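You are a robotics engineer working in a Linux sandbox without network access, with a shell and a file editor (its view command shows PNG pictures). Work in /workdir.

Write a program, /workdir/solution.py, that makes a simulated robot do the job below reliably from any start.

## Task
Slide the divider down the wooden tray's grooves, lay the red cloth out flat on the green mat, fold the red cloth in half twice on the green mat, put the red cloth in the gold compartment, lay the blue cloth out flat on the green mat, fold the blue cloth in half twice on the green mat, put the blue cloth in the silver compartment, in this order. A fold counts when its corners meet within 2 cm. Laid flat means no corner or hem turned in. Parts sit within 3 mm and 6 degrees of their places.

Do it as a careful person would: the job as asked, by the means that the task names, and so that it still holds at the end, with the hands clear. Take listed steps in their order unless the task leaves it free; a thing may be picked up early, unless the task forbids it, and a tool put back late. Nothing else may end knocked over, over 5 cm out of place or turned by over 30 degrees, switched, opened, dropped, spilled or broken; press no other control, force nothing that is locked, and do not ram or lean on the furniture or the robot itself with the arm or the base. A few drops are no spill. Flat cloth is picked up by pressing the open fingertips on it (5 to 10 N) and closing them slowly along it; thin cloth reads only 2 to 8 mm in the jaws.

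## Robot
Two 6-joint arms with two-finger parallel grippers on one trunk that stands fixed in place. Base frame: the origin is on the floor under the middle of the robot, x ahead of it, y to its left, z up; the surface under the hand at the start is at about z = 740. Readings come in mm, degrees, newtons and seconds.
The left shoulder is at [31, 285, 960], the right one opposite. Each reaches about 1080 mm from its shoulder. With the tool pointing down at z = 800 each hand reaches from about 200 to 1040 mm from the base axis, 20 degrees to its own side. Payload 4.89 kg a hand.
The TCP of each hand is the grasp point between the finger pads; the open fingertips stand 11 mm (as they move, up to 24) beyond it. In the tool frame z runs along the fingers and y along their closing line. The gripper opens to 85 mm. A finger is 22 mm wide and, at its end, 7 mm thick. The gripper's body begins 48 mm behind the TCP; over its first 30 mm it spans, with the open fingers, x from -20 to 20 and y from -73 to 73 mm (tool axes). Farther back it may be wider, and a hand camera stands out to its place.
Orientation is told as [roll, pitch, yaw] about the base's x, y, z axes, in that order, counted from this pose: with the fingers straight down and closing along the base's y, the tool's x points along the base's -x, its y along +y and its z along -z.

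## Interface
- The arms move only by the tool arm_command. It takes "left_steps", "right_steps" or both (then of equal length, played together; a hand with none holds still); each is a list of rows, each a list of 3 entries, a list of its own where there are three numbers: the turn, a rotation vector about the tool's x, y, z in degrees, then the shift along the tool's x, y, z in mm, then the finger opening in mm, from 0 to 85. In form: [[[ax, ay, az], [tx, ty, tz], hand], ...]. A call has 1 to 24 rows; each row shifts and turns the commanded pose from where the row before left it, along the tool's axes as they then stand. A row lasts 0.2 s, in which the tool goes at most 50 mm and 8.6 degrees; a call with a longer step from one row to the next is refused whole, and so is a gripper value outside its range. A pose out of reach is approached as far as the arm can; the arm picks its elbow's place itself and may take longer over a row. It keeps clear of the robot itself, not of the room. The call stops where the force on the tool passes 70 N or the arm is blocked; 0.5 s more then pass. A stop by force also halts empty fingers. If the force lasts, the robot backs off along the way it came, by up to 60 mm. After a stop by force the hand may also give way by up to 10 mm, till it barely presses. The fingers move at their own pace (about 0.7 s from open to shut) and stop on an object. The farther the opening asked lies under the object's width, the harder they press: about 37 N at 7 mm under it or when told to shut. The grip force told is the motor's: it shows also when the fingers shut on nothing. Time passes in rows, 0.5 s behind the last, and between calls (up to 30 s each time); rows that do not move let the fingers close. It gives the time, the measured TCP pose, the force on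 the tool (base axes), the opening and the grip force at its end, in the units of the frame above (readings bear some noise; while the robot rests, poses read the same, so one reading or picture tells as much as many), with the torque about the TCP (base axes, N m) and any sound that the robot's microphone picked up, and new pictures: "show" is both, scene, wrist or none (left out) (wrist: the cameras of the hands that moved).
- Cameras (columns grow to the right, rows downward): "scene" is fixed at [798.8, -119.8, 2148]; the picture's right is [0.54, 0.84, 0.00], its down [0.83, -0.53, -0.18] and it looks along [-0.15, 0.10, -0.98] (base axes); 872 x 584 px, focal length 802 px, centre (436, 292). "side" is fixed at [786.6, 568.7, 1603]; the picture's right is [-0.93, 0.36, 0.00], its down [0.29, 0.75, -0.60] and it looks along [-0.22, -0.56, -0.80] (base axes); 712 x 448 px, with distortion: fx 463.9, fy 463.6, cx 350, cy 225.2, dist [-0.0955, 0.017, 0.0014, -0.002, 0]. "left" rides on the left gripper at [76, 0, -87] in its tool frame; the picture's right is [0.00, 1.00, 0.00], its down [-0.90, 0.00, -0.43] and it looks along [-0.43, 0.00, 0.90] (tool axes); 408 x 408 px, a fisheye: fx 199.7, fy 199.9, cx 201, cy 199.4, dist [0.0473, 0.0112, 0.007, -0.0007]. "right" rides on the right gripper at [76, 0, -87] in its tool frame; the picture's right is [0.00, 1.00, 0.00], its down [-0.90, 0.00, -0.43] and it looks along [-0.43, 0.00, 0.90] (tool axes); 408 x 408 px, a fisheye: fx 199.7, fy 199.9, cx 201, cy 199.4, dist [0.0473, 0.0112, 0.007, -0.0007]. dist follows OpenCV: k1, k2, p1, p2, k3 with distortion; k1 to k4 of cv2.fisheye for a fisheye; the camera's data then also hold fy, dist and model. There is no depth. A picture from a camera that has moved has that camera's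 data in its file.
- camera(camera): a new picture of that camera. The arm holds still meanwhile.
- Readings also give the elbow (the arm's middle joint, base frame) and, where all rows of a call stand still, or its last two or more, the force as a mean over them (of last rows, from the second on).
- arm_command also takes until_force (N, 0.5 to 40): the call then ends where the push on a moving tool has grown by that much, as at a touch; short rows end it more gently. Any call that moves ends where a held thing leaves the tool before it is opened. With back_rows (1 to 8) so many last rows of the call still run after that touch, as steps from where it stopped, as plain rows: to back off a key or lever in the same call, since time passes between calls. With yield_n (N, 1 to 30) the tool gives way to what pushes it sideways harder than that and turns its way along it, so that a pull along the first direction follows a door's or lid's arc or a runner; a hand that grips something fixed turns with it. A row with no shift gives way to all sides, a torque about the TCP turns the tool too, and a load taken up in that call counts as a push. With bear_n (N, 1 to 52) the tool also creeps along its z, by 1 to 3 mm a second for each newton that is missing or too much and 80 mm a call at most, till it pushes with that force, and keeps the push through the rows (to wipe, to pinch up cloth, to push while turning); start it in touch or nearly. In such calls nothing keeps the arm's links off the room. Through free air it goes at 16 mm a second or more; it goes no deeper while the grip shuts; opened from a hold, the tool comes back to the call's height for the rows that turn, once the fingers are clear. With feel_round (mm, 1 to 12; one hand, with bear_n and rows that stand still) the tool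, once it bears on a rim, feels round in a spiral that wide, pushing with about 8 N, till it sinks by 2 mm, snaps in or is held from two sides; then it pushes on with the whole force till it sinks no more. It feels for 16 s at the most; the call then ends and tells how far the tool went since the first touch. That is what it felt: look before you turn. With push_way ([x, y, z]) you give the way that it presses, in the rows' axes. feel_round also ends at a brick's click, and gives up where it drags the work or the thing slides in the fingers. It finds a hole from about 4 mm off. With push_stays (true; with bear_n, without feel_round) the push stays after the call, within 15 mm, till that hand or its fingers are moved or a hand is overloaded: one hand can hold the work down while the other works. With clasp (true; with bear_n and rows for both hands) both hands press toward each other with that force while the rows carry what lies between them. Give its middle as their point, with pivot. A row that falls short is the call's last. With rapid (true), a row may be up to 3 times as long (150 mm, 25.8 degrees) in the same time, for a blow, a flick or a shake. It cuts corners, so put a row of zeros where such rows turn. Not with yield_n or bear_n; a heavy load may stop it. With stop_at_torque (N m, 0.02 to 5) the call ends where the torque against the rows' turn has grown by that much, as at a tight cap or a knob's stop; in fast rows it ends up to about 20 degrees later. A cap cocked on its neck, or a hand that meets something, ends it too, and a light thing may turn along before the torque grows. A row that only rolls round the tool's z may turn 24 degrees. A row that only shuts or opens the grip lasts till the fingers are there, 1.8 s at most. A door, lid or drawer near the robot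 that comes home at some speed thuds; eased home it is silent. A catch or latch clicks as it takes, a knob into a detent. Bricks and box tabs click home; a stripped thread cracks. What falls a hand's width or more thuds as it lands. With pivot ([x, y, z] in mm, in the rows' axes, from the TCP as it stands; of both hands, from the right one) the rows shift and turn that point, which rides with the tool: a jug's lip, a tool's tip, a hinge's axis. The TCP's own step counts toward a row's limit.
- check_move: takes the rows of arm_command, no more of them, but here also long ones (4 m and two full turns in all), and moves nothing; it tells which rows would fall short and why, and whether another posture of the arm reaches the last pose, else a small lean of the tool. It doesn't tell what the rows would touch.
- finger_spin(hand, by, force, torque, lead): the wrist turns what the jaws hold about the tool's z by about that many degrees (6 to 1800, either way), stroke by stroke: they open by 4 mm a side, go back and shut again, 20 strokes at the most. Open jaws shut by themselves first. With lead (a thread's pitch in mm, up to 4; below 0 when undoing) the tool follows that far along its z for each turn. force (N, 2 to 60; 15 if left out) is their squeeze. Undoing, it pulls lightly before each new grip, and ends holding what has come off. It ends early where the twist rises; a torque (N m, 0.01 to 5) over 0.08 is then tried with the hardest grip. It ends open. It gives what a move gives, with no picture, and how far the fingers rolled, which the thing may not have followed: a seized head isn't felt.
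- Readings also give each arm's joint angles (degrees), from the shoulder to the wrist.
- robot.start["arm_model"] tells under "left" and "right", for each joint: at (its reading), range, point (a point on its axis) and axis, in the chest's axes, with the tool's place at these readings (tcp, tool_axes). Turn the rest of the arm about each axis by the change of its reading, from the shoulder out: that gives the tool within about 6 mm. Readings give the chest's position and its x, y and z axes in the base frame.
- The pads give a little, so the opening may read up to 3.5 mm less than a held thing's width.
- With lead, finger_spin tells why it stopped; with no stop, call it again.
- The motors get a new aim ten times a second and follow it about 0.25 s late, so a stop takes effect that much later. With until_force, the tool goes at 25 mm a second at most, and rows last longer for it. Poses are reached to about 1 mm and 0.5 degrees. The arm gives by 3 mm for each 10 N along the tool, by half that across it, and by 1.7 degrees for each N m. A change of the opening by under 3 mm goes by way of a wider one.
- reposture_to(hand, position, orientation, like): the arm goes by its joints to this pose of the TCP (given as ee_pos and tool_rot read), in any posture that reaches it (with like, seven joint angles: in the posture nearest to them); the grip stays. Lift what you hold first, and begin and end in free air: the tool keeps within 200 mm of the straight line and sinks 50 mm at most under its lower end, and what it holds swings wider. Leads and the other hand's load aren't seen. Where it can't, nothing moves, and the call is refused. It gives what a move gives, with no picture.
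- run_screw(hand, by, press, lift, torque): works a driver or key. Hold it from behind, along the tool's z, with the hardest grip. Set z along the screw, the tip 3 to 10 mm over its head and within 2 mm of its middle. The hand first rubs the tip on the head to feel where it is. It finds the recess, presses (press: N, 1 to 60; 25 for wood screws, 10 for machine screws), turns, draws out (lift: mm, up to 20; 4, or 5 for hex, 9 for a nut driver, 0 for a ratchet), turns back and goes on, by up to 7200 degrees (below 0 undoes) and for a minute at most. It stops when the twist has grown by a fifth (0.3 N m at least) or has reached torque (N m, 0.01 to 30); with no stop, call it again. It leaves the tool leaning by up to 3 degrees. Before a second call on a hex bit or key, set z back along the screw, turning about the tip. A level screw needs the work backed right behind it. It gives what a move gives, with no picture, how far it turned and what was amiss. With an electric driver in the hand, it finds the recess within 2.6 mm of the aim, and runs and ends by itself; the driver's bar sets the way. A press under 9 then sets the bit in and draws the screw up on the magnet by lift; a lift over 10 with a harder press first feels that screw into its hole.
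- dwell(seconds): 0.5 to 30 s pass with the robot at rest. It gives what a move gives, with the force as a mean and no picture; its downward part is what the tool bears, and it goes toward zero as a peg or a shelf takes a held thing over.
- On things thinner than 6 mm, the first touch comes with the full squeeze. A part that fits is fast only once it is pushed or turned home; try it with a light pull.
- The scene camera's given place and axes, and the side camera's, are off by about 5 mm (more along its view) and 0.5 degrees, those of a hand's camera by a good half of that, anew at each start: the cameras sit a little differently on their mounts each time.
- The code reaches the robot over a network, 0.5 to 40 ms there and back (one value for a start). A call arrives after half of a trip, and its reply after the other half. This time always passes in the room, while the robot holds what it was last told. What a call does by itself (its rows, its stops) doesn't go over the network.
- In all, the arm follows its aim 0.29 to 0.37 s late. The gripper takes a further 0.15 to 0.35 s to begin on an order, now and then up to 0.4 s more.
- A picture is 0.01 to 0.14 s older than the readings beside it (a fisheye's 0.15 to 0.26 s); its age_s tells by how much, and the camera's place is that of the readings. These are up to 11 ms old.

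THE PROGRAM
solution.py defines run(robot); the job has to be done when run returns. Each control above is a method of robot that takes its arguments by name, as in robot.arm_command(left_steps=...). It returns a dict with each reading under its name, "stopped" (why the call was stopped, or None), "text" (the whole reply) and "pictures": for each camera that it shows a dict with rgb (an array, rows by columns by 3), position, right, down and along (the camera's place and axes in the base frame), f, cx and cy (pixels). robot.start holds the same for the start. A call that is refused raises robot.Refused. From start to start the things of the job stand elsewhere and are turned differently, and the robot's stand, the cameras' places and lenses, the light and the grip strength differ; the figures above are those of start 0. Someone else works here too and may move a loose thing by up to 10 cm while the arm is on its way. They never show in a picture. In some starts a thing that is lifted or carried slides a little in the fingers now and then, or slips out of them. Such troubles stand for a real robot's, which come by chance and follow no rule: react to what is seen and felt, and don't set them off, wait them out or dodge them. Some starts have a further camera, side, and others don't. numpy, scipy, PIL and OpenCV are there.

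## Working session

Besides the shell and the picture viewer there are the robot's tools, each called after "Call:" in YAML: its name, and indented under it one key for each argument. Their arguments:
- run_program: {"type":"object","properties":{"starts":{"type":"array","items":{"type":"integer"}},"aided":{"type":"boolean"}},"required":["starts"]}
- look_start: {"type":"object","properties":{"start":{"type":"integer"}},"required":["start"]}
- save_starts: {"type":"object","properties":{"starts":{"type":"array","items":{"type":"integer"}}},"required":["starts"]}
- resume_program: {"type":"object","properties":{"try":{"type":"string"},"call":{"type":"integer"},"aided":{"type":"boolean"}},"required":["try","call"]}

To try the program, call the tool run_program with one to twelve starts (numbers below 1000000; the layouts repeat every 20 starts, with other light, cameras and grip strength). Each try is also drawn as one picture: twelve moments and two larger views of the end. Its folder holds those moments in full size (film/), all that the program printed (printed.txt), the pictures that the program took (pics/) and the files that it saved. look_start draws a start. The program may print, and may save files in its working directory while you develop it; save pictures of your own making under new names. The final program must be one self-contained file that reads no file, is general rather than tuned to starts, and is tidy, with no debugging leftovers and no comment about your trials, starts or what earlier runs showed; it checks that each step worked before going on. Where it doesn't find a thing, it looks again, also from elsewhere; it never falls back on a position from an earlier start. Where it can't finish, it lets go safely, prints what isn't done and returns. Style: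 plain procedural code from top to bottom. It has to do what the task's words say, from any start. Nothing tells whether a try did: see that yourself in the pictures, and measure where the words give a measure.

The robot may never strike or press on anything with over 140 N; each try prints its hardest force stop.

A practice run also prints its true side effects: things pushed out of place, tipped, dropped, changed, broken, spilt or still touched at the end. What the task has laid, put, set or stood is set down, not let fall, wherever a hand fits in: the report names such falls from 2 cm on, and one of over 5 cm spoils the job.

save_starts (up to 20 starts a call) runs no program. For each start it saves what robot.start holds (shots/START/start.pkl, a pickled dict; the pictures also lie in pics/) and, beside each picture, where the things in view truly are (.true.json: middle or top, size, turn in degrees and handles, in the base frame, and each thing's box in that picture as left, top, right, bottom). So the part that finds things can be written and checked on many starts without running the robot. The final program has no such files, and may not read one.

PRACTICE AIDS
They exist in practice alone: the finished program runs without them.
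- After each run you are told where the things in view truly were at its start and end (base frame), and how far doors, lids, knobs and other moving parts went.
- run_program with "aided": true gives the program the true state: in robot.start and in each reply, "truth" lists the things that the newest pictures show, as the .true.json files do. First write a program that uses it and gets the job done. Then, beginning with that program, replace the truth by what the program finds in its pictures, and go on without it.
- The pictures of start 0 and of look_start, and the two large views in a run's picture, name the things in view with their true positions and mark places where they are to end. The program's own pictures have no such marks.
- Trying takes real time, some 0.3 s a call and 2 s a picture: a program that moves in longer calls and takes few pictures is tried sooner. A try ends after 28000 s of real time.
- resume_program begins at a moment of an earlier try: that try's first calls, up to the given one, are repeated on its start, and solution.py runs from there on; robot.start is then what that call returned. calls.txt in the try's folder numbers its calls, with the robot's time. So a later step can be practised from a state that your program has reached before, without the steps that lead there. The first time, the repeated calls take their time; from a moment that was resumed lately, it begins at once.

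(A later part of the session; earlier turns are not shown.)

```bash
cd /workdir; cat src/a_base.py
```

```text
import re

import cv2
import numpy as np
from scipy.ndimage import gaussian_filter, gaussian_filter1d
from scipy.spatial.transform import Rotation
import time, pickle, traceback  #dbg

HANDS = ('left', 'right')
SIDE = {'left': 1, 'right': -1}
FINGERS_DOWN = np.diag([-1.0, 1.0, -1.0])
TIP = 25.0                      # fingertips beyond the TCP, fingers nearly shut
HALF_FINGER = 11.0
CAMERA_PLACE = np.array([76.0, 0.0, -87.0])
CAMERA_TILT = 25.5
TABLE = 740.0                   # until it has been felt
AHEAD = np.array([650.0, 0.0])

state = {}


def log(*a):  #dbg
    with open('log.txt', 'a') as f:  #dbg
        print('%6.1f' % state['reply']['clock'], *[short(x) for x in a], file=f)  #dbg


# ---------------------------------------------------------------- geometry

def unit(v):
    return np.asarray(v, float) / np.linalg.norm(v)


def across(v):
    return np.array([-v[1], v[0]])


def at(xy, z):
    return np.array([xy[0], xy[1], z], float)


def heading(degrees):
    return np.array([np.cos(np.radians(degrees)), np.sin(np.radians(degrees))])


def angle_of(v):
    return np.degrees(np.arctan2(v[1], v[0]))


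def wrap(degrees, period=360.0, middle=0.0):
    return (degrees - middle + period / 2) % period - period / 2 + middle


def distance(a, b):
    return float(np.linalg.norm(np.asarray(a) - np.asarray(b)))


def tilted(axis, degrees):
    """Turn about a level axis."""
    return Rotation.from_rotvec(np.radians(degrees) * at(axis, 0)).as_matrix()


def yawed(degrees):
    return Rotation.from_euler('z', degrees, degrees=True).as_matrix()


def turned(v, degrees):
    return yawed(degrees)[:2, :2] @ v


def down(yaw):
    """Tool axes with the fingers pointing down."""
    return yawed(yaw) @ FINGERS_DOWN


def fit_line(points):
    """A point, the direction and the largest deviation of the best line."""
    middle = points.mean(0)
    way = np.linalg.svd(points - middle, full_matrices=False)[2][0]
    if way @ (points[-1] - points[0]) < 0:
        way = -way
    return middle, way, np.abs((points - middle) @ across(way)).max()


def crossing(a, b):
    return a[0] + np.linalg.solve(np.c_[a[1], -b[1]], b[0] - a[0])[0] * a[1]


def area(outline):
    x, y = outline.T
    return 0.5 * np.sum(x * np.roll(y, -1) - y * np.roll(x, -1))


def bounding_box(points):
    """Middle, direction of the long sides, length and width."""
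    middle, (a, b), turn = cv2.minAreaRect(points.astype(np.float32))
    return np.array(middle), heading(turn if a >= b else turn + 90), max(a, b), min(a, b)


# ---------------------------------------------------------------- moving

def measured(hand):
    reply = state['reply']
    turn = Rotation.from_euler('xyz', reply[hand + '_tool_rot'], degrees=True).as_matrix()
    return np.array(reply[hand + '_ee_pos'], float), turn @ FINGERS_DOWN


def place_of(hand):
    return state['aim'][hand][0]


def axes_of(hand):
    return state['aim'][hand][1]


def opening_of(hand):
    return state['reply'][hand + '_opening']


def fill_in(hand, way):
    """A waypoint is (place, axes, opening); None keeps the value before it."""
    last = (*state['aim'][hand], state['grip'][hand])
    full = [last]
    for point in way:
        last = tuple(old if new is None else new for old, new in zip(last, point))
        full.append(last)
    return full


def rows_needed(a, b, step):
    turn = np.degrees(Rotation.from_matrix(a[1].T @ b[1]).magnitude())
    return max(1, int(np.ceil(max(distance(a[0], b[0]) / step, turn / 8.4))))


def rows_between(a, b, count):
    axes = a[1]
    turn = Rotation.from_matrix(axes.T @ b[1]).as_rotvec() / count
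    shift = (np.asarray(b[0], float) - a[0]) / count
    rows = []
    for _ in range(count):
        rows.append([np.degrees(turn).tolist(), (axes.T @ shift).tolist(), float(b[2])])
        axes = axes @ Rotation.from_rotvec(turn).as_matrix()
    return rows


def move(ways, step=48.0, rest=0, **options):
    """Takes the hands together through their waypoints and returns why it stopped, or None."""
    full = {h: fill_in(h, list(way) + [(None, None, None)] * rest) for h, way in ways.items()}
    rows, legs = {h: [] for h in ways}, []
    for leg in range(len(next(iter(full.values()))) - 1):
        count = max(rows_needed(way[leg], way[leg + 1], step) for way in full.values())
        legs += [leg] * count
        for h, way in full.items():
            rows[h] += rows_between(way[leg], way[leg + 1], count)
    t0 = time.time()  #dbg
    if state['reply']['clock'] > BUDGET + 45 and not state.get('over'): state['over'] = True; budget()  #dbg
    for first in range(0, len(legs), 24):
        reply = state['reply'] = state['robot'].arm_command(
            **{h + '_steps': r[first:first + 24] for h, r in rows.items()}, **options)
        if reply['stopped'] or 'out of reach' in reply['text']:
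            break
    if reply.get('truth'): state['truth'] = reply['truth']  #dbg
    extra = [l for l in reply['text'].splitlines() if not l.startswith(('left_', 'right_', 'chest', 'clock', 'left joints', 'right joints'))]  #dbg
    log('move', len(legs), 'real %.0f' % (time.time() - t0), *['| %s e%s p%s r%s f%s o%s g%s' % (h[0], np.round(measured(h)[0] - full[h][-1][0]).astype(int).tolist(), np.round(reply[h + '_ee_pos'], 1).tolist(), np.round(reply[h + '_tool_rot']).astype(int).tolist(), np.round(reply[h + '_wrist_force']).astype(int).tolist(), reply[h + '_opening'], round(reply[h + '_gripper_force'])) for h in ways], *(['EXTRA'] + extra if extra else []))  #dbg
    row = re.search(r'stopped in row (\d+)', reply['text'])
    leg = legs[min(first + int(row.group(1)), len(legs)) - 1] if row else legs[-1]
    for h, way in full.items():
        place, axes, state['grip'][h] = way[leg + 1]
        if reply['stopped'] or 'out of reach' in reply['text']:
            place, axes = measured(h)
        state['aim'][h] = (np.asarray(place, float), axes)
    if 'bear_n' in options:
        state['aim'] = {h: (measured(h)[0], axes_of(h)) for h in HANDS}
    if reply['stopped'] and 'left the tool' in reply['text']:
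        move({h: way[leg + 1:] for h, way in full.items()}, step, **options)
        return 'slipped'
    return reply['stopped'] or ('out of reach' if 'out of reach' in reply['text'] else None)


def settle(ways, **options):
    """A move through free air, after which the poses are counted from the measured ones."""
    stopped = move(ways, rest=1, **options)
    state['aim'].update({h: measured(h) for h in ways})
    return stopped


def shifted(hand, xy=(0, 0), z=0.0, opening=None):
    return place_of(hand) + at(xy, z), None, opening


def parked(hand):
    return [520.0, 420.0 * SIDE[hand], 1000.0], down(-45 * SIDE[hand]), None


def other(hand):
    return 'right' if hand == 'left' else 'left'


def misses_near(xy):
    """How many grips have lately come up empty round here."""
    return sum(distance(xy, spot) < 40 for spot in state['missed'])


def let_go():
    """Sets down whatever the hands hold, opens them and takes them clear."""
    holding = [h for h in HANDS if opening_of(h) > 1.1 * state['grip'][h] + 0.8]
    if holding:
        move({h: [(at(place_of(h), state['z'] + TIP + 15), None, None)] for h in holding}, step=5, until_force=5)
        move({h: [(None, None, min(85, opening_of(h) + 20))] for h in holding}, rest=1)
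    move({h: [(at(place_of(h), max(place_of(h)[2], state['z'] + 130)), None, None)] for h in HANDS})
    move({h: [(None, None, 85), (None, None, 85), parked(h)] for h in HANDS})


# ---------------------------------------------------------------- pictures

def project(picture, points):
    d = np.asarray(points, float) - picture['position']
    x, y, z = d @ picture['right'], d @ picture['down'], d @ picture['along']
    if picture.get('model') == 'fisheye':
        r = np.maximum(np.hypot(x, y), 1e-9)
        t = np.arctan2(r, z)
        k = picture['dist']
        scale = t * (1 + k[0] * t**2 + k[1] * t**4 + k[2] * t**6 + k[3] * t**8) / r
    else:
        scale = 1 / z
    u = picture['cx'] + picture['f'] * x * scale
    v = picture['cy'] + picture.get('fy', picture['f']) * y * scale
    return np.stack([u, v], -1)


def sample(picture, points):
    """The picture's colours at a grid of points in the base frame."""
    uv = project(picture, points).astype(np.float32)
    return cv2.remap(picture['rgb'], uv[..., 0], uv[..., 1], cv2.INTER_CUBIC).astype(np.float32)


def plane_view(picture, middle, way, along, aside, height):
    """A level plane this high over the mat, with rows along way and columns across it."""
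    xy = middle + along[:, None, None] * way + aside[None, :, None] * across(way)
    return sample(picture, np.dstack([xy, np.full(xy.shape[:2], state['z'] + height)]))


def top_view(picture, middle, half, height):
    """1 mm a pixel, rows along x and columns along y."""
    steps = np.arange(-half, half + 1.0)
    return plane_view(picture, middle, heading(0), steps, steps, height)


def outlines(mask, middle, least):
    """Outlines of the patches in a top view, anticlockwise in steps of 1 mm."""
    mask = cv2.morphologyEx(mask.astype(np.uint8), cv2.MORPH_OPEN, np.ones((3, 3), np.uint8))
    found = []
    for contour in cv2.findContours(mask, cv2.RETR_EXTERNAL, cv2.CHAIN_APPROX_NONE)[0]:
        if cv2.contourArea(contour) < least:
            continue
        points = contour[:, 0, ::-1] - len(mask) // 2 + np.asarray(middle, float)
        points = gaussian_filter1d(points if area(points) > 0 else points[::-1], 1.2, axis=0, mode='wrap')
        points = np.vstack([points, points[:1]])
        run = np.r_[0, np.cumsum(np.linalg.norm(np.diff(points, axis=0), axis=1))]
        steps = np.arange(0, run[-1])
        found.append(np.c_[np.interp(steps, run, points[:, 0]), np.interp(steps, run, points[:, 1])])
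    return found


def coloured(picture, view, colour):
    """Where a view shows this colour."""
    r, g, b = cv2.split(cv2.GaussianBlur(view, (0, 0), 0.8) * picture['balance'])
    total = r + g + b + 25
    if colour == 'red':
        return (r - np.maximum(g, b) > 0.13 * total) & (g - b < 0.25 * (r - g))
    if colour == 'blue':
        return (b - g > 0.035 * total) & (b - r > 0.11 * total)
    if colour == 'dark wood':
        return (r - b > 0.05 * total) & (g - b > 0.11 * (r - b)) & (g - b < 0.41 * (r - b))
    if colour == 'green':
        return (g - b > 0.015 * total) & (g - r > 0.07 * total)
    return (r - b > np.maximum(0.06 * total, 11)) & (g - b > 0.25 * (r - g)) & (r - g > 0.015 * total)


def tool_frame(picture):
    sin, cos = np.sin(np.radians(CAMERA_TILT)), np.cos(np.radians(CAMERA_TILT))
    x = -cos * picture['down'] - sin * picture['along']
    z = -sin * picture['down'] + cos * picture['along']
    axes = np.column_stack([x, picture['right'], z])
    return picture['position'] - axes @ CAMERA_PLACE, axes


def white_balance(picture):
    """Gains that turn the pale parts of a wide view grey."""
    pixels = picture['rgb'].reshape(-1, 3).astype(np.float32)
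    bright = pixels.max(1)
    pale = pixels[(bright > 80) & (bright < 250) & (bright - pixels.min(1) < 0.22 * bright)]
    white = np.median(pale, 0) if len(pale) > 500 else np.ones(3)
    return (white.mean() / white).astype(np.float32)


def snap(camera):
    reply = state['robot'].camera(camera=camera)
    if reply.get('truth'): state['truth'] = reply['truth']  #dbg
    picture = dict(reply['pictures'][camera])
    for key in ('position', 'right', 'down', 'along'):
        picture[key] = np.array(picture[key], float)
    if camera not in state['balance'] or picture['position'][2] > state['z'] + 260:
        state['balance'][camera] = white_balance(picture)
    picture['balance'] = state['balance'][camera]
    if camera in state['mount']:
        picture['position'] += tool_frame(picture)[1] @ state['mount'][camera]
    return picture


def view_from(hand, xy, height, yaw=0.0):
    move({hand: [(at(xy, state['z'] + height), down(yaw), 85)], other(hand): [parked(other(hand))]}, rest=2)
    return snap(hand)


def search(finder, *what):
    """Looks over the table from one place after another until the finder has an answer."""
    for hand, y in (('left', 0), ('right', -200), ('left', 250), ('scene', 0)):
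        if hand == 'scene':
            move({h: [parked(h)] for h in HANDS})
        picture = snap(hand) if hand == 'scene' else view_from(hand, AHEAD + [45, y], 350)
        found = finder(picture, *what)
        save(picture, 'search_' + finder.__name__)  #dbg
        log('SEARCH', finder.__name__, hand, y, found if found is None or len(found) < 5 else found.mean(0))  #dbg
        if found is not None:
            return found
    return None


def mount_error(picture):
    """How far a hand camera sits off its given place, judged by where it sees the open fingertips."""
    place, axes = tool_frame(picture)
    steps = np.arange(-12, 12.1, 0.2)
    normals, offsets = [], []
    for sign in (1, -1):
        tip = np.array([9.1, sign * 46.0, 9.6])
        y, z = np.meshgrid(tip[1] + steps, tip[2] + steps)
        grey = sample(picture, place + np.stack([np.full_like(y, tip[0]), y, z], -1) @ axes.T)[..., 1]
        finger, ground = np.percentile(grey[:30], 15), np.median(grey[-10:])
        dark = grey < 0.4 * finger + 0.6 * ground
        wide = np.nonzero(dark.sum(1) > 17)[0]
        if ground < finger + 25 or not len(wide) or not 20 < wide.max() < len(steps) - 12:
            return None
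        seen = tip + [0, steps[dark[wide.max() - 8]].mean(), steps[wide.max()]]
        ray = unit(seen - CAMERA_PLACE)
        normals.append(np.eye(3) - np.outer(ray, ray))
        offsets.append(normals[-1] @ (tip - CAMERA_PLACE))
    error = np.linalg.lstsq(np.vstack(normals), np.concatenate(offsets), rcond=None)[0]
    return error if np.linalg.norm(error) < 10 else None


def calibrate(hand):
    """Holds the open fingers over the plain mat to find the hand camera's true place."""
    for yaw in (-45, -90, 0):
        error = mount_error(view_from(hand, state['mat'], 110, yaw * SIDE[hand]))
        log('MOUNT', hand, error)  #dbg
        if error is not None:
            state['mount'][hand] = error
            return


def begin(robot):
    state.update(robot=robot, reply=robot.start, z=TABLE, mount={}, balance={}, missed=[],
                 dice=np.random.default_rng(0))
    state['aim'] = {h: measured(h) for h in HANDS}
    state['grip'] = {h: 85.0 for h in HANDS}
    state['truth'] = robot.start.get('truth') or []  #dbg
```

```bash
cd /workdir; sed -n 1,480p src/b_cloth.py
```

```text
# ---------------------------------------------------------------- seeing cloth

CLOTH = 254.0                   # side of a cloth
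PINCH = 28.0                    # opening from which a ridge is gathered
DOUBLED = 1.95                  # least reading of the jaws on a ridge of two layers
CROSSWISE = 3.8                 # a wider reading means that cloth stands crosswise in the jaws
MAT_HALF = np.array([175.0, 195.0])
STEEPEST = 0.4                  # least share of y in the line between the two hands
PATIENCE = 3300.0               # seconds after which a cloth is not laid out anew


def nearest_patch(picture, colour, xy, half, height, within):
    patches = outlines(coloured(picture, top_view(picture, xy, half, height), colour), xy, 5000)
    patches = [patch for patch in patches if distance(patch.mean(0), xy) < within]
    return min(patches, key=lambda patch: distance(patch.mean(0), xy), default=None)


def cloth_in(picture, colour):
    outline = nearest_patch(picture, colour, state['mat'], 550, 15, 440)
    return None if outline is None else outline.mean(0)


def crease_map(picture, xy, colour, thickness):
    """How sharply light and shade alternate on the cloth, as a top view in per cent."""
    view = top_view(picture, xy, 280, thickness)
    inside = cv2.erode(coloured(picture, view, colour).astype(np.float32), np.ones((7, 7)))
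    shade = np.log(cv2.GaussianBlur(view.sum(2), (0, 0), 1) + 20)
    mean = gaussian_filter(shade * inside, 5) / (gaussian_filter(inside, 5) + 1e-6)
    return 100 * gaussian_filter(np.abs(shade - mean) * inside, 10) / (gaussian_filter(inside, 10) + 1e-6)


def roughness(xy, plain=5.0):
    """How much more creased than plain cloth the last look showed this place."""
    creases, middle = state['creases']
    return max(0, creases[tuple(np.clip(xy - middle + 280, 0, 560).astype(int))] - plain)


def wrinkling(outline):
    """How much the last look showed the worst crease inside a packet to stand out."""
    creases, middle = state['creases']
    x, y = np.clip(bounding_box(outline)[0] - middle + 280, 45, 515).astype(int)
    inside = creases[x - 45:x + 46, y - 45:y + 46]
    return inside.max() - np.percentile(inside, 10)


def viewer(xy):
    return 'left' if xy[1] > 150 else 'right'


def look_at_cloth(colour, xy, height=195.0, thickness=2.0, tag=''):
    """The outline of the cloth round xy, or None."""
    picture = view_from(viewer(xy), xy + [55, 0], height)
    outline = nearest_patch(picture, colour, xy, 280, thickness, 120)
    state['creases'] = crease_map(picture, xy, colour, thickness), xy
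    keep(picture, xy, colour, outline, tag)  #dbg
    return outline


def find_cloth(colour, xy, tag=''):
    """The cloth's outline, round xy or wherever else it lies; or None."""
    outline = look_at_cloth(colour, xy, tag=tag)
    for _ in range(3):
        rough = search(cloth_in, colour) if outline is None else None
        if rough is None:
            break
        outline = look_at_cloth(colour, rough, 170, tag='pile')
    return outline


def straight_run(outline, start, sign):
    """Index of the point up to which the outline runs straight on from a corner."""
    count = len(outline)
    length = 12
    while length < min(300, count // 2):
        part = outline[(start + sign * np.arange(3, length + 4)) % count]
        if np.abs((part - part[0]) @ across(unit(part[-1] - part[0]))).max() > 2.5 + 0.025 * length:
            break
        length += 4
    part = outline[(start + sign * np.arange(3, length)) % count]
    aside = across(unit(part[max(5, len(part) - 25)] - part[0]))
    reach = (part - part[0]) @ unit(part[-1] - part[0]) - 3 * np.abs((part - part[0]) @ aside)
    return (start + sign * (3 + np.argmax(reach))) % count


def find_corners(outline):
    """The outline's corners; the lower the doubt, the more one looks like a corner of the cloth itself."""
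    count = len(outline)
    before, after = outline - np.roll(outline, 12, 0), np.roll(outline, -12, 0) - outline
    bend = wrap(angle_of(after.T) - angle_of(before.T))
    corners = []
    for i in range(count):
        if bend[i] < min(40, bend.max()) or bend[i] < bend[np.arange(i - 10, i + 11) % count].max():
            continue
        a = fit_line(outline[np.arange(i - 26, i - 3) % count])
        b = fit_line(outline[np.arange(i + 4, i + 27) % count])
        inner = 180 - wrap(angle_of(b[1]) - angle_of(a[1]))
        tip = crossing(a, b) if 35 < inner < 145 else outline[i]
        blunt = distance(tip, outline[i])
        tip = tip if blunt <= 5 else outline[i]
        ends = [outline[straight_run(outline, i, sign)] for sign in (-1, 1)]
        shortest = min(distance(end, tip) for end in ends)
        doubt = (abs(inner - 90) / 12 + max(0, blunt - 2) / 1.5 + max(0, a[2] + b[2] - 1.2)
                 - min(shortest, 100) / 50)
        corners.append(dict(index=i, tip=tip, ends=ends, ways=[-a[1], b[1]], into=unit(b[1] - a[1]), doubt=doubt))
    return corners


def four_corners(outline):
    """Corners of a roughly four-sided outline, anticlockwise, and how far each side strays from straight."""
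    middle, way, _, _ = bounding_box(outline)
    ends = [np.argmax((outline - middle) @ turned(way, 45 + 90 * k)) for k in range(4)]
    sides = [np.roll(outline, -a, 0)[:(b - a) % len(outline) + 1] for a, b in zip(ends, ends[1:] + ends[:1])]
    if min(len(side) for side in sides) < 50:
        return outline[ends], np.full(4, 99.0)
    lines = [fit_line(side[6:-6]) for side in sides]
    corners = np.array([crossing(lines[k - 1], lines[k]) for k in range(4)])
    return corners, np.array([line[2] for line in lines])


def side_middles(corners):
    return (corners + np.roll(corners, -1, 0)) / 2


def cross_line(outline, along):
    """The middles of the two opposite sides of a four-sided outline, the one towards along first."""
    middles = side_middles(four_corners(outline)[0])
    k = np.argmax(middles @ along)
    return middles[k], middles[k - 2]


def measures(outline):
    """Width and length of a four-sided outline, its worst flaw and how far it is out of square, all in mm."""
    corners, strays = four_corners(outline)
    middles = side_middles(corners)
    width, length = sorted([distance(middles[0], middles[2]), distance(middles[1], middles[3])])
    blunt = [np.linalg.norm(outline - corner, axis=1).min() - 3 for corner in corners]
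    askew = abs(distance(corners[0], corners[2]) - distance(corners[1], corners[3]))
    log('MEASURES', width, length, 'stray', strays, 'blunt', np.array(blunt) + 3, 'askew', askew, 'sides', np.linalg.norm(corners - np.roll(corners, -1, 0), axis=1))  #dbg
    return width, length, max(*strays, *blunt), askew


def nearest(outline, xy):
    return outline[np.argmin(np.linalg.norm(outline - xy, axis=1))]


def bluntness(outline, corner):
    """By how many mm the outline misses a corner of its four sides, and also that of the hems next to it."""
    k = np.argmin(np.linalg.norm(outline - corner, axis=1))
    gap = distance(outline[k], corner)
    run = np.arange(30) + int(max(16, 1.5 * gap + 6))
    a, b = (fit_line(outline[(k + sign * run) % len(outline)]) for sign in (-1, 1))
    if abs(a[1] @ b[1]) > 0.8:
        return gap
    return min(gap, distance(crossing(a, b), nearest(outline, crossing(a, b))))


def find_flap(outline):
    """A corner or hem that is turned in: a point of its hinge, the way outward and its size; or None."""
    corners = four_corners(outline)[0]
    normals = [across(unit(corners[k] - corners[k - 1])) for k in range(4)]
    depths = np.array([(outline - corner) @ normal for corner, normal in zip(corners, normals)])
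    k = np.argmax(depths.min(0))
    outward = -across(fit_line(outline[np.arange(k - 8, k + 9) % len(outline)])[1])
    size = depths[:, k].min() / max(abs(outward @ normal) for normal in normals)
    log('DENT', size, np.array([bluntness(outline, corner) for corner in corners]))  #dbg
    if size > 8.5 or max(bluntness(outline, corner) for corner in corners) > 6.6:
        return outline[k], outward, size
    return None


def shows(flap):
    """Whether the last look showed a flap standing up from the cloth."""
    return roughness(flap[0] - flap[1] * 8, 2.0) > 0


def chords(outline):
    """Lines across a spread cloth: by how much each is too short, and its two ends."""
    corners = four_corners(outline)[0]
    lines = [[nearest(outline, corners[i] + (corners[j] - corners[i]) * share) for i, j in ((k - 1, k), (k - 2, k - 3))]
             for k in (0, 1) for share in (0.08, 0.29, 0.5, 0.71, 0.92)]
    askew = distance(corners[0], corners[2]) - distance(corners[1], corners[3])
    return ([(CLOTH - 3 - distance(a, b), a, b) for a, b in lines]
            + [(abs(askew) / 2, *(nearest(outline, corner) for corner in corners[int(askew > 0)::2]))])


def unevenness(outline):
    """How far a cloth falls short of its full square, in mm."""
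    if coverage(outline) < 0.88:
        return np.inf
    log('UNEVEN', 'stray', four_corners(outline)[1], 'short', np.array([c[0] for c in chords(outline)]))  #dbg
    return max(1.3 * four_corners(outline)[1].max(), *(line[0] for line in chords(outline)))


def edge_ahead(outline, xy, way):
    """Where a finger that goes from xy along way leaves the cloth."""
    track = (outline - xy)[np.abs((outline - xy) @ across(way)) < HALF_FINGER] @ way
    return xy + way * np.percentile(track[track > 0], 75)


def coverage(outline):
    return area(outline) / CLOTH**2


def on_mat(outline):
    return (np.abs(outline - state['mat']) < MAT_HALF).all()


def is_halved(outline):
    _, length, flaw, askew = measures(outline)
    corners = four_corners(outline)[0]
    narrow, wide = np.sort(np.linalg.norm(corners - np.roll(corners, -1, 0), axis=1))[:2]
    return 116 < narrow and wide < min(130.5, narrow + 8) and 236 < length < 262 and flaw < 10 and askew < 14


def outermost(outline, degrees):
    """A packet's outermost point in a direction counted from that of its free end."""
    return outline[np.argmax(outline @ heading(wrap(angle_of(bounding_box(outline)[1]), 90) + degrees))]


def corner_gap(outline):
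    """How far the cloth's own corners lie apart in a packet."""
    return distance(outermost(outline, 15), outermost(outline, 75)) - 3


def is_quartered(outline):
    width, length, flaw, askew = measures(outline)
    log('QUARTER', corner_gap(outline), wrinkling(outline))  #dbg
    return (114 < width and length < 134 and width + length < 262 and flaw < 11 and askew < 18
            and corner_gap(outline) < 18 and wrinkling(outline) < 5.2)


# ---------------------------------------------------------------- gripping cloth

def tip_pose(xy, height, axes, opening=None):
    """Waypoint with the fingertips this high over the mat."""
    return at(xy, state['z'] + height + HALF_FINGER * abs(axes[2, 0])) - axes[:, 2] * TIP, axes, opening


def tip_of(hand):
    return (place_of(hand) + axes_of(hand)[:, 2] * TIP)[:2]


def hands_apart():
    return distance(tip_of('left'), tip_of('right'))


def bear(hands, force, **options):
    return move({h: [(None, None, None)] * 2 for h in hands}, bear_n=force, **options)


def lift_off(hands):
    move({h: [shifted(h, z=15), shifted(h, z=60), shifted(h, z=100, opening=85)] for h in hands})


def touch(spots, opening, force):
    """Sets the fingertips down on spots, given as {hand: (xy, axes)}, and presses. True once they all bear."""
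    if settle({h: [tip_pose(xy - axes[:2, 2] * 60, 110, axes, opening), tip_pose(xy, 45, axes, opening)]
               for h, (xy, axes) in spots.items()}):
        lift_off(spots)
        return False
    if not move({h: [tip_pose(xy, height, axes, opening) for height in (12, 4)] for h, (xy, axes) in spots.items()}):
        for _ in range(4):
            bear(spots, force)
            if min(state['reply'][h + '_wrist_force'][2] for h in spots) > 0.5 * force:
                return True
    lift_off(spots)
    return False


def holds(hands):
    return all(state['grip'][h] == 0 and opening_of(h) > 0.8 for h in hands)


def squeeze(hands):
    """Shuts the fingers anew where they have come to rest with too little force."""
    for wider in (4.5, 6, 7.5):
        weak = [h for h in hands if holds([h]) and state['reply'][h + '_gripper_force'] < 13]
        if weak:
            before = [(opening_of(h), state['reply'][h + '_gripper_force']) for h in weak]  #dbg
            move({h: [(None, None, max(wider, opening_of(h) - 1))] for h in weak}, rest=1)
            move({h: [(None, None, 0)] for h in weak}, rest=1)
            log('SQUEEZE', wider, before, [(opening_of(h), state['reply'][h + '_gripper_force']) for h in weak])  #dbg


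def pinch(spots, opening, force=7, pinned=(0, 0)):
    """Gathers a ridge of cloth between the fingers. The finger on the side of pinned stays where it is."""
    if not touch(spots, opening, force):
        state['missed'] += [xy for xy, _ in spots.values()]
        log('PINCH', 'no touch')  #dbg
        return False
    log('MOMENT', [(state['reply'][h + '_moment'], state['reply'][h + '_wrist_force']) for h in spots])  #dbg
    stages = [*np.linspace(opening, 0, round(opening / 5.5) + 1)[1:], 0, 0]
    move({h: [shifted(h, np.multiply(pinned, (opening - stage) / 2), opening=stage) for stage in stages]
          for h in spots}, bear_n=force)
    if max(opening_of(h) for h in spots) > 3.2:
        move({h: [shifted(h, z=3)] for h in spots}, rest=3)
    squeeze(spots)
    log('PINCH', [opening_of(h) for h in spots], [round(state['reply'][h + '_gripper_force']) for h in spots])  #dbg
    state['missed'] += [spots[h][0] for h in spots if not holds([h])]
    return holds(spots)


def iron_out(hands, opening, outward=(0, 0), pull=0.0):
    """Lets go of ridges by smoothing them down, then draws the cloth outward by pull."""
    hands = [h for h in hands if state['grip'][h] == 0]
    if hands:
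        bear(hands, 4)
        move({h: [shifted(h, np.multiply(outward, stage / 2), opening=stage) for stage in np.linspace(0, opening, 7)[1:]]
              + [shifted(h, np.multiply(outward, opening / 2 + pull))] for h in hands}, step=7, rest=1, bear_n=4)
        lift_off(hands)


def foothold(outline, xy, closing, opening):
    """The place nearest to xy at which both fingertips stand on the cloth."""
    feet = [closing * end * (opening / 2 + 5) + across(closing) * side * 7 for end in (1, -1) for side in (1, -1)]
    shifts = [heading(turn) * reach for reach in range(0, 25, 3) for turn in range(0, 360, 15)]
    contour = outline.astype(np.float32)
    return next((xy + shift for shift in shifts
                 if all(cv2.pointPolygonTest(contour, tuple(xy + shift + foot), False) > 0 for foot in feet)), xy)


def hand_for(xy):
    return 'left' if xy[1] > state['mat'][1] else 'right'


def left_first(a, b):
    return (a, b) if a[1] > b[1] else (b, a)


def side_by_side(a, b, leans=None, tilt=0.0):
    """Spots for both hands, closing across the line from b to a and leaning apart where they are close."""
    along = unit(a - b)
    if leans is None:
        leans = [np.clip((135 - distance(a, b)) / 4, 0, 18)] * 2
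    turn = angle_of(along) - 90
    return {h: (xy, tilted(along, tilt) @ tilted(across(along), lean * SIDE[h]) @ down(turn - 90 * SIDE[h]))
            for h, xy, lean in zip(HANDS, (a, b), leans)}, turn


def carry(spots, stations, **options):
    """Moves both hands as a pair. A station is: middle, height, turn of the pair, span, tilt."""
    first_turn = angle_of(spots['left'][0] - spots['right'][0]) - 90
    ways = {h: [] for h in HANDS}
    for middle, height, turn, span, tilt in stations:
        along = heading(90 + turn)
        for h in HANDS:
            axes = tilted(along, tilt) @ yawed(turn - first_turn) @ spots[h][1]
            ways[h].append(tip_pose(middle + SIDE[h] * along * span / 2, height, axes))
    return move(ways, **options)


def slide(a, b, shift, turn=0.0):
    """Presses on two points of the cloth and slides it over the mat."""
    spots, _ = side_by_side(*left_first(a, b))
    if touch(spots, 4, 5):
        arms = {h: place_of(h)[:2] - (a + b) / 2 for h in HANDS}
        move({h: [(place_of(h) + at(shift * part + turned(arm, turn * part) * (1 + part / 80) - arm, 0),
                   yawed(turn * part) @ axes_of(h), None) for part in (1 / 3, 2 / 3, 1)] for h, arm in arms.items()},
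             step=9, rest=1, bear_n=5)
        lift_off(HANDS)


def draw_apart(a, b, length):
    """Presses on two points of the cloth and pulls it taut between them."""
    a, b = left_first(a, b)
    if touch({h: (xy, parked(h)[1]) for h, xy in zip(HANDS, (a, b))}, 4, 5):
        move({h: [shifted(h, unit(a - b) * length / 2 * SIDE[h])] for h in HANDS}, step=5, rest=1, bear_n=5)
        lift_off(HANDS)


def fold(spots, hang, end, way):
    """Lifts a pinched line so that both parts of the cloth hang, and draws them down onto the mat along way."""
    middle, span = (tip_of('left') + tip_of('right')) / 2, hands_apart() - 1
    turn, new_turn = angle_of(spots['left'][0] - spots['right'][0]) - 90, wrap(angle_of(way), 180)
    start, sense = end - way * (hang + 75), np.sign(way[0])
    carry(spots, [(middle, 40, turn, span, 0), (middle, hang + 20, turn, span, 0),
                  (start, hang + 20, new_turn, span, 0)], step=35, rest=3)
    carry(spots, [(start + way * 45, hang - 3, new_turn, span, 8 * sense),
                  (end - way * 30, 30, new_turn, span, 34 * sense), (end, 18, new_turn, span, 38 * sense)],
          step=25, rest=1)


def release_fold(way):
    """Lets the crease slide off the lower fingers."""
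    move({h: [(None, None, 26), (None, None, 26), shifted(h, way * 27, 18), shifted(h, way * 50, 52),
              shifted(h, way * 50, 110)] for h in HANDS})


def fold_across(outline, way, run, shift=0.0):
    """Folds a spread cloth, by shift off its middle. The crease ends this run along way from the middle of the mat."""
    opening = 36
    a, b = cross_line(outline, heading(90))
    along = unit(a - b)
    aside = across(along) * np.sign(way[0]) * shift
    spots, _ = side_by_side(a - along * 14 + aside, b + along * 14 + aside)
    if not pinch(spots, opening):
        return iron_out(HANDS, opening)
    fold(spots, (CLOTH - opening) / 2 + shift, state['mat'] + way * run, way)
    release_fold(way)


# ---------------------------------------------------------------- laying flat

def room_at(xy):
    """Distance from the tray's walls and its divider."""
    middle, way = state['tray']
    x, y = np.abs([(xy - middle) @ way, (xy - middle) @ across(way)])
    beyond = np.array([x, y]) - np.array(TRAY) / 2
    return np.linalg.norm(np.maximum(beyond, 0)) if beyond.max() > 0 else min(x, -beyond.max() - WALL)


def best_grip(outline):
    """Where one hand should take the cloth, and the way into the cloth from there."""
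    middle, corners = outline.mean(0), find_corners(outline)
    grips = [(c['tip'] + c['into'] * (30 + 10 * min(misses_near(c['tip']), 3)), c['into'],
              c['doubt'] - distance(c['tip'], middle) / 60 + 2 * misses_near(c['tip'])) for c in corners]
    grips += [(point + unit(middle - point) * 28, unit(middle - point), 6 + 2 * misses_near(point))
              for point in outline[::25]]
    return min(grips, key=lambda grip: grip[2] + 0.3 * roughness(grip[0]) + 5 * max(0, 50 - room_at(grip[0]))
               + 6 * (distance(grip[0], state['dropped']) < 70) + state['dice'].uniform(0, state['tries'] / 2))[:2]


def shake_out(outline, xy, into):
    """Hangs the cloth from one point, shakes it and draws it out across the mat, that point first."""
    hand, misses = hand_for(xy), misses_near(xy)
    log('SHAKE', xy, roughness(xy))  #dbg
    yaw = wrap(angle_of(into) + 90 * (1 + misses % 2) + 45 * (coverage(outline) > 0.9), 180, -30 * SIDE[hand])
    opening = PINCH + 4 + (8 * min(misses, 3) if room_at(xy) > 70 else 0)
    if room_at(xy) > 70:
        xy = foothold(outline, xy, heading(yaw + 90), opening)
    move({hand: [tip_pose(xy, 140, down(yaw), opening)], other(hand): [parked(other(hand))]})
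    if not pinch({hand: (xy, down(yaw))}, opening):
        return iron_out([hand], opening)
    turns = {course: wrap(course + 180 - angle_of(into)) for course in (45, -45, -135 * SIDE[hand])}
    course = min(turns, key=lambda course: abs(yaw + turns[course] + 30 * SIDE[hand]) + abs(course))
    way, turn = heading(course), turns[course]
    high, start, end = state['mat'] - way * 90, state['mat'] - way * 165, state['mat'] + way * 140
    axes = down(yaw + turn)
    move({hand: [tip_pose(xy, 140, down(yaw)), tip_pose((xy + high) / 2, 320, down(yaw + turn / 2)),
                 tip_pose(high, 370, axes)]})
    if holds([hand]):
        move({hand: [shifted(hand, z=40), shifted(hand, z=-30)] * 2 + [shifted(hand)]}, step=150, rapid=True)
    move({hand: [tip_pose(start, 320, axes), tip_pose(end - way * 30, 60, axes), tip_pose(end + way * 22, 42, axes)]},
         step=40, rest=1)
    move({hand: [tip_pose(end - way * 16, 6, axes)]}, step=12)
    iron_out([hand], opening + 16, way * (1 - misses % 2))
    state.update(missed=[], dropped=end, led=np.zeros(2))


def best_hem(outline, leeway):
    """The most promising piece of hem for two hands: its ends, the left one first, and the way into the cloth."""
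    corners, best, best_score = find_corners(outline), None, -leeway
    for corner in corners:
        for k in (0, 1):
            ends = [(corner['ends'][k], None)]
            ends += [(c['tip'], c) for c in corners if c is not corner and c['doubt'] < 2.5
                     and (c['index'] - corner['index']) * (2 * k - 1) % len(outline) < 1.2 * CLOTH]
            for end, second in ends:
                length = distance(end, corner['tip'])
                if corner['doubt'] > 1.5 + leeway or not 105 < length < 1.05 * CLOTH:
                    continue
                along = unit(end - corner['tip'])
                inward = across(along) * (2 * k - 1)
                steep = abs(along[1]) < STEEPEST
                if along @ corner['ways'][k] < 0.8 or (second and -along @ second['ways'][1 - k] < 0.8):
                    continue
                if (steep and coverage(outline) < 0.5 - leeway / 20) or min(room_at(end), room_at(corner['tip'])) < 30:
                    continue
                score = (length / 60 - corner['doubt'] - 1.2 * steep
                         + (0.5 - second['doubt'] + np.clip((length - 200) / 12, 0, 4.2) if second else 0)
                         - 3.5 * (misses_near(end) + misses_near(corner['tip']))
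                         - 2.5 * (inward @ state['led'] < -0.7)
                         - 0.15 * sum(roughness(xy + inward * 20) for xy in (corner['tip'] + along * 14, end - along * 14))
                         + state['dice'].uniform(-1, 1) * state['tries'] / 10)
                if score > best_score:
                    pair = left_first(corner['tip'], end if second else end - along * 6)
                    best, best_score = (*pair, inward), score
    return best
```

```bash
cd /workdir; sed -n 481,960p src/b_cloth.py
```

```text
def bring_round(outline, turn):
    """Turns the cloth where it lies and slides it to the middle of the mat. False if it is too narrow for two hands."""
    middle, along = outline.mean(0), heading(90 - turn / 2)
    aside = np.abs((outline - middle) @ across(along))
    a, b = (outline[np.argmax((outline - middle) @ way - 2 * aside)] - way * 26 for way in (along, -along))
    log('ROUND', turn)  #dbg
    if distance(a, b) < 75:
        return False
    state['led'] = turned(state['led'], turn)
    slide(a, b, state['mat'] - (a + b) / 2 - turned(bounding_box(outline)[0] - (a + b) / 2, turn), turn)
    return True


def lay_by_hem(outline, a, b, inward):
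    """Hangs the cloth from a hem with both hands and draws it down onto the mat. Returns the way it was drawn."""
    along = unit(a - b)
    opening = PINCH + 7 * min(2, misses_near(a) + misses_near(b))
    a, b = (foothold(outline, xy + inward * (8 + opening / 2), inward, opening)
            for xy in (a - along * 14, b + along * 14))
    if distance(a, b) < 72:
        state['missed'] += [a, b]
        return None
    spots, turn = side_by_side(a, b)
    if not pinch(spots, opening):
        again = {h: (xy + inward * 12, axes) for h, (xy, axes) in spots.items() if not holds([h])}
        if len(again) > 1 or not pinch(again, opening + 8):
            return iron_out(HANDS, opening)
    middle, span = (a + b) / 2, distance(a, b) - 1
    way = -np.sign(inward @ heading(turn)) * heading(0)
    hang = CLOTH - opening - 8
    end = state['mat'] + way * (CLOTH / 2 - opening + (35 if span > 0.75 * CLOTH else -8))
    start = end - way * (hang + 85)
    high = state['mat'] - way * 80
    top = hang + (25 if span > 0.75 * CLOTH else 75)
    carry(spots, [(middle, 40, turn, span, 0), (middle, 110, turn, span, 0),
                  ((middle + high) / 2, top, turn / 2, span, 0), (high, top, 0, span, 0)], rest=1)
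    if span < CLOTH - 37 and holds(HANDS):
        carry(spots, [(high, top, 0, 1.1 * CLOTH, 0)], until_force=3)
        log('SPAN', distance(tip_of('left'), tip_of('right')) - 4, 'from', span)  #dbg
        span = hands_apart() - 4
    if holds(HANDS):
        carry(spots, [(high, top + up, 0, span, 0) for up in (60, 0, 60, 0)], step=150, rapid=True)
    carry(spots, [(start, top, 0, span, 0), (start, hang + 18, 0, span, 0), (start + way * 45, hang - 5, 0, span, 0),
                  (end - way * 20, 45, 0, span, 0), (end + way * 8, 24, 0, span, 0)], step=35, rest=1)
    carry(spots, [(end - way * 8, 6, 0, span, 0)], step=10)
    iron_out(HANDS, opening, way, 6)
    state.update(missed=[], dropped=end, led=way)
    return way


def smooth(outline, drawn):
    """Draws the cloth back by the two corners that trailed, which rolls out the hem that led."""
    corners, strays = four_corners(outline)
    k = np.argmin(side_middles(corners) @ drawn)
    a, b = corners[k], corners[(k + 1) % 4]
    along, inward = unit(b - a), across(unit(b - a))
    length = min(75, MAT_HALF[0] - 8 - max(abs(corner[0] - state['mat'][0]) for corner in (a, b)))
    if coverage(outline) < 0.68 or strays[k] > 15 or length < 20 or distance(a, b) < 190:
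        return False
    log('SMOOTH', length)  #dbg
    a, b = (corner + inward * 10 + way * (14 + 2.5 * max(0, distance(corner, nearest(outline, corner)) - 4))
            for corner, way in ((a, along), (b, -along)))
    slide(a, b, -inward * length)
    return True


def stretch(outline, futile, least):
    """Pulls the shortest line across a spread cloth taut, which opens pleats. Returns its direction, or None."""
    flaps = [(corner, distance(corner, nearest(outline, corner))) for corner in four_corners(outline)[0]]
    lines = [(short, a, b) for short, a, b in chords(outline)
             if least < short < 32 and all(abs(unit(a - b) @ way) < 0.9 for way in futile)
             and all(min(distance(a, xy), distance(b, xy)) > 20 + 1.5 * size for xy, size in flaps if size > 7)]
    if not lines:
        return None
    short, a, b = max(lines, key=lambda line: line[0])
    along = unit(a - b)
    log('STRETCH', short, a, b)  #dbg
    draw_apart(a - along * 8, b + along * 8, short + 8)
    return along


def brush(outline, hinge, outward, size):
    """Turns a flap back with the pad of one finger and irons it, while the other hand holds the cloth down."""
    opening = size + 22
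    rim = outline[np.argmin((outline - hinge) @ outward + 0.5 * np.abs((outline - hinge) @ across(outward)))]
    hold = rim + unit(outline.mean(0) - rim) * 25
    hand = 'left' if hinge[1] > hold[1] else 'right'
    axes = down(wrap(angle_of(outward) + 90, 180, -45 * SIDE[hand]))
    log('BRUSH', hand, hinge, outward, size, hold)  #dbg
    start = hinge + outward * (opening / 2 - size - 9)
    move({hand: [(None, None, opening)], other(hand): [(None, None, 4)]})
    if touch({hand: (start, axes), other(hand): (hold, parked(other(hand))[1])}, None, 4):
        bear([other(hand)], 7, push_stays=True)
        path = [(0, 0.6), (11, 0.6), (11 + 0.3 * size, 0.45 * size), (8 + size, 0.55 * size), (13 + size, 2)]
        move({hand: [shifted(hand, outward * run, height) for run, height in path]}, step=2 + size / 8, rest=1)
        bear([hand], 5)
        move({hand: [shifted(hand, outward * min(size, 7))]}, step=3, rest=1, bear_n=5)
        lift_off(HANDS)


def hem_towards(outline, way):
    """The side of a spread cloth that faces this way: its ends, the left one first, and the way into the cloth."""
    corners = four_corners(outline)[0]
    k = np.argmax(side_middles(corners) @ way)
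    a, b = corners[k], corners[(k + 1) % 4]
    return (*left_first(a, b), across(unit(b - a)))


def turn_over(colour, outline, way):
    """Folds the cloth so that its longer part lies face down. Returns its outline and the hem of that part."""
    log('TURNOVER', way)  #dbg
    fold_across(outline, way, 55, 38)
    folded = look_at_cloth(colour, state['mat'], tag='over')
    outline = outline if folded is None else folded
    return outline, hem_towards(outline, -way)


def next_hem(colour, outline, flap, attempt):
    """The outline of a spread cloth and the hem by which to lay it anew, so that a flap hangs free and trails.
    A flap that doesn't show is brought to the top. Now and then the hem is None, for a fresh start from a corner."""
    if attempt % 6 == 5:
        return outline, None
    if flap is None:
        hem = best_hem(outline, 3) if attempt < 2 else None
        way = heading(180 * state['dice'].integers(2) + state['dice'].uniform(-55, 55))
        return outline, hem or hem_towards(outline, way)
    way = heading(180 * (flap[0][0] > outline.mean(0)[0]))
    if attempt % 3 == 0 and not shows(flap):
        return turn_over(colour, outline, way)
    return outline, hem_towards(outline, way)


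def lay_flat(colour, drawn):
    """Works the cloth until it lies flat on the mat; returns its outline, or None."""
    state.update(missed=[], dropped=np.zeros(2), led=np.zeros(2), tries=-1)
    attempt, leeway, futile, brushed, pulled, before = 0, 2, [], [], None, 0
    while state['reply']['clock'] < PATIENCE:
        budget()  #dbg
        state['tries'] = (state['tries'] + 1) % 20
        outline = find_cloth(colour, state['mat'], tag='it%d' % state['tries'])
        if outline is None:
            return None
        flaw = unevenness(outline)
        flap = find_flap(outline) if flaw < 60 else None
        log('FLAW', 99 if flaw > 99 else flaw, coverage(outline), 'leeway', leeway)  #dbg
        if pulled is not None and area(outline) < before + 250:
            futile.append(pulled)
        smoothed = drawn is not None and flaw > 5 and smooth(outline, drawn)
        drawn, pulled, before = None, None, area(outline)
        if smoothed:
            continue
        if 7 < flaw < 33 and (pulled := stretch(outline, futile, 11 if flap else 5.5)) is not None:
            continue
        if (flap and flap[2] < 25 and len(brushed) < 3 and all(distance(flap[0], xy) > 50 for xy in brushed)
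                and (attempt % 3 or flap[2] < 12 or shows(flap))):
            brushed.append(flap[0])
            brush(outline, *flap)
            continue
        if flaw < min(9 + attempt, 13) and flap is None:
            if on_mat(outline):
                return outline
            bring_round(outline, -wrap(angle_of(bounding_box(outline)[1]), 90))
            futile = []
            continue
        spread = coverage(outline) > 0.925
        if distance(outline.mean(0), state['mat']) > 160 or bounding_box(outline)[2] < 175:
            hem = None
        elif spread:
            outline, hem = next_hem(colour, outline, flap, attempt)
        else:
            hem = best_hem(outline, leeway + 3 * (coverage(outline) > 0.7))
        log('HEM', hem)  #dbg
        steep = hem is not None and abs(hem[2][0]) < STEEPEST
        if steep and bring_round(outline, wrap(45 * np.sign(hem[2][1]) - angle_of(hem[2]))):
            futile, brushed = [heading(0), heading(45), heading(90), heading(135)], [np.zeros(2)] * 3
            leeway -= 0.5
            continue
        attempt, futile, brushed = attempt + spread, [], []
        if hem is None or steep:
            shake_out(outline, *best_grip(outline))
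            leeway = max(leeway, 1) + 1.5
        else:
            drawn = lay_by_hem(outline, *hem)
            leeway = min(leeway, 3) - 1 if coverage(outline) < 0.6 else 2
    return None


# ---------------------------------------------------------------- folding and putting away

def strip_middle(outline, opening):
    """Where two fingers astride the strip's middle meet its crease, and the way from there to its open edge."""
    a, b = cross_line(outline, heading(45))
    along = unit(a - b)
    fingers = [(a + b) / 2 + across(along) * side * opening / 2 for side in (-1, 1)]
    return np.mean([edge_ahead(outline, xy, -along) for xy in fingers], 0), along


def fold_again(outline, attempt, least):
    """Halves the strip and keeps hold of it. Returns the grip, or None if the jaws read too little for both layers."""
    reach, opening = 78 - attempt, (38, 41, 35)[attempt % 3]
    log('VARIANT kind', (reach, opening))  #dbg
    crease, along = strip_middle(outline, opening)
    lean = (135 - (reach - 14)) / 4 + 1.5
    spots, _ = side_by_side(crease + along * reach + across(along) * 1.5, crease + along * 14, (lean, lean))
    if not pinch(spots, opening) or not least < opening_of('left') < CROSSWISE:
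        iron_out(HANDS, opening)
        return draw_apart(*(crease + along * CLOTH / 4 + across(along) * run for run in (-102, 102)), 20)
    aside = 0.8 * (CLOTH / 2 - reach - 14) / 2
    fold(spots, (CLOTH - opening) / 2, state['mat'] - [CLOTH / 4 - opening / 2, aside], heading(180))
    save(snap('scene'), 'landscene')  #dbg
    return spots, opening / 2, aside


def fold_twice(colour, outline, least):
    """Returns the grip on the packet, which lies on the mat; or None where a fold has gone wrong."""
    fold_across(outline, -heading(45), 10)
    for attempt in range(7):
        outline = look_at_cloth(colour, state['mat'], 195, 3, tag='after' if attempt else 'once')
        if outline is None or not is_halved(outline):
            break
        grip = fold_again(outline, attempt, least)
        if grip:
            return grip
    return None


def compartment(side):
    """Middle of the gold (-1) or silver (1) compartment."""
    middle, way = state['tray']
    return middle + side * way * (TRAY[0] / 4 - 2)


def take_packet(colour):
    """Checks the packet on the mat and takes it by its crease. Returns the grip, or None."""
    for opening in (34, 42, 29):
        outline = look_at_cloth(colour, state['mat'], 140, 8, tag='again')
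        if outline is None or not is_quartered(outline):
            break
        near, far = cross_line(outline, heading(180))
        outward = unit(near - far)
        a, b = cross_line(outline, heading(90))
        a, b = (edge_ahead(outline, xy, outward) - outward * (opening / 2 - 3)
                for xy in (a + unit(b - a) * 17, b + unit(a - b) * 15))
        spots, _ = side_by_side(a, b, (6, 16), -3)
        if pinch(spots, opening, force=8, pinned=-outward) and 2.25 < opening_of('left') < CROSSWISE:
            return spots, opening - 3, 0.0
        iron_out(HANDS, opening, outward)
    return None


def stow(side, spots, flap, aside):
    """Lifts the packet, a flap of which is in the jaws, and draws it over the rim into a compartment."""
    middle, span = (tip_of('left') + tip_of('right')) / 2, hands_apart() - 0.5
    turn, hang = angle_of(tip_of('left') - tip_of('right')) - 90, CLOTH / 2 - flap
    inward, top = heading(turn), hang + DIVIDER_TOP + 20
    tilt = -np.degrees(np.arcsin(axes_of('left')[:2, 2] @ inward))
    log('STOW', flap, tilt)  #dbg
    carry(spots, [(middle + inward * 15, 40, turn, span, 0.7 * tilt), (middle + inward * 55, hang + 20, turn, span, 0.3 * tilt),
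                  (middle + inward * 55, top, turn, span, 0.3 * tilt)], step=30, rest=1)
    goal, turn = state['mat'], 0
    if holds(HANDS):
        turn = wrap(angle_of(state['tray'][1]), 90)
        goal = compartment(side) - heading(turn + 90) * aside
    way = -heading(turn)
    stations = [(-100, hang + DIVIDER_TOP + 4, -28), (-70, hang + RIM - 22, -24), (-5, 55 + (31 - flap) / 2, -14),
                (60 - 0.75 * flap, FLOOR + 14, -7)]
    carry(spots, [(goal - way * 30, top, turn, span, -24)], step=30, rest=2)
    carry(spots, [(goal + way * stations[0][0], stations[0][1], turn, span, stations[0][2])], step=16, rest=2)
    state['aim'] = {h: measured(h) for h in HANDS}
    carry(spots, [(goal + way * run, height, turn, span, tilt) for run, height, tilt in stations[1:]], step=16, rest=2)
    wide = min(flap, 31) - 6
    move({h: [shifted(h, way * stage / 2, opening=stage) for stage in np.linspace(7, wide, 3)]
          + [(None, None, None)] * 3
          + [shifted(h, way * (wide / 2 + 2), 10), shifted(h, way * (wide / 2 + 10), 32), shifted(h, way * (wide / 2 + 10), 100)]
          for h in HANDS})


def is_stowed(colour, side):
    outline = look_at_cloth(colour, compartment(side), 140, FLOOR + 8, tag='stowed')
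    return outline is not None and is_quartered(outline) and distance(bounding_box(outline)[0], compartment(side)) < 25


def unfold(outline):
    """Takes a badly folded cloth by the free edge or the free corner of its top layer and spreads it."""
    corners = four_corners(outline)[0]
    if coverage(outline) > 0.8:
        return None
    if coverage(outline) > 0.44:
        k = np.argmax(side_middles(corners) @ heading(45))
        a, b = corners[k], corners[(k + 1) % 4]
        inward = across(unit(b - a))
        a, b = (xy + inward * np.clip(2 * distance(xy, behind) - 244, 4, 30)
                for xy, behind in ((a, corners[k - 1]), (b, corners[k - 2])))
        return lay_by_hem(outline, *left_first(a, b), inward)
    diagonal = [outermost(outline, 45) - heading(45) * inset for inset in range(42, 90, 3)]
    return shake_out(outline, max(diagonal, key=lambda xy: min(room_at(xy), 48)), -heading(45))


def pack(colour, side):
    """Lays a cloth flat, folds it twice and puts it away; starts afresh whenever a step has gone wrong.
    Once a neat packet has been spoilt by taking it up again, the hands keep hold of the next one."""
    drawn, keep_hold = None, False
    keep_hold = state.get('hold', False)  #dbg
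    while (outline := lay_flat(colour, drawn)) is not None and look_at_tray():
        grip = fold_twice(colour, outline, DOUBLED + 0.2 * keep_hold)
        if grip and not (keep_hold and holds(HANDS) and opening_of('left') > DOUBLED):
            release_fold(heading(180))
            grip = take_packet(colour)
        if grip:
            stow(side, *grip)
            keep_hold = True
            if is_stowed(colour, side):
                return True
        outline = find_cloth(colour, compartment(side) if grip else state['mat'], tag='spoilt')
        drawn = None if outline is None else unfold(outline)
    return False
```

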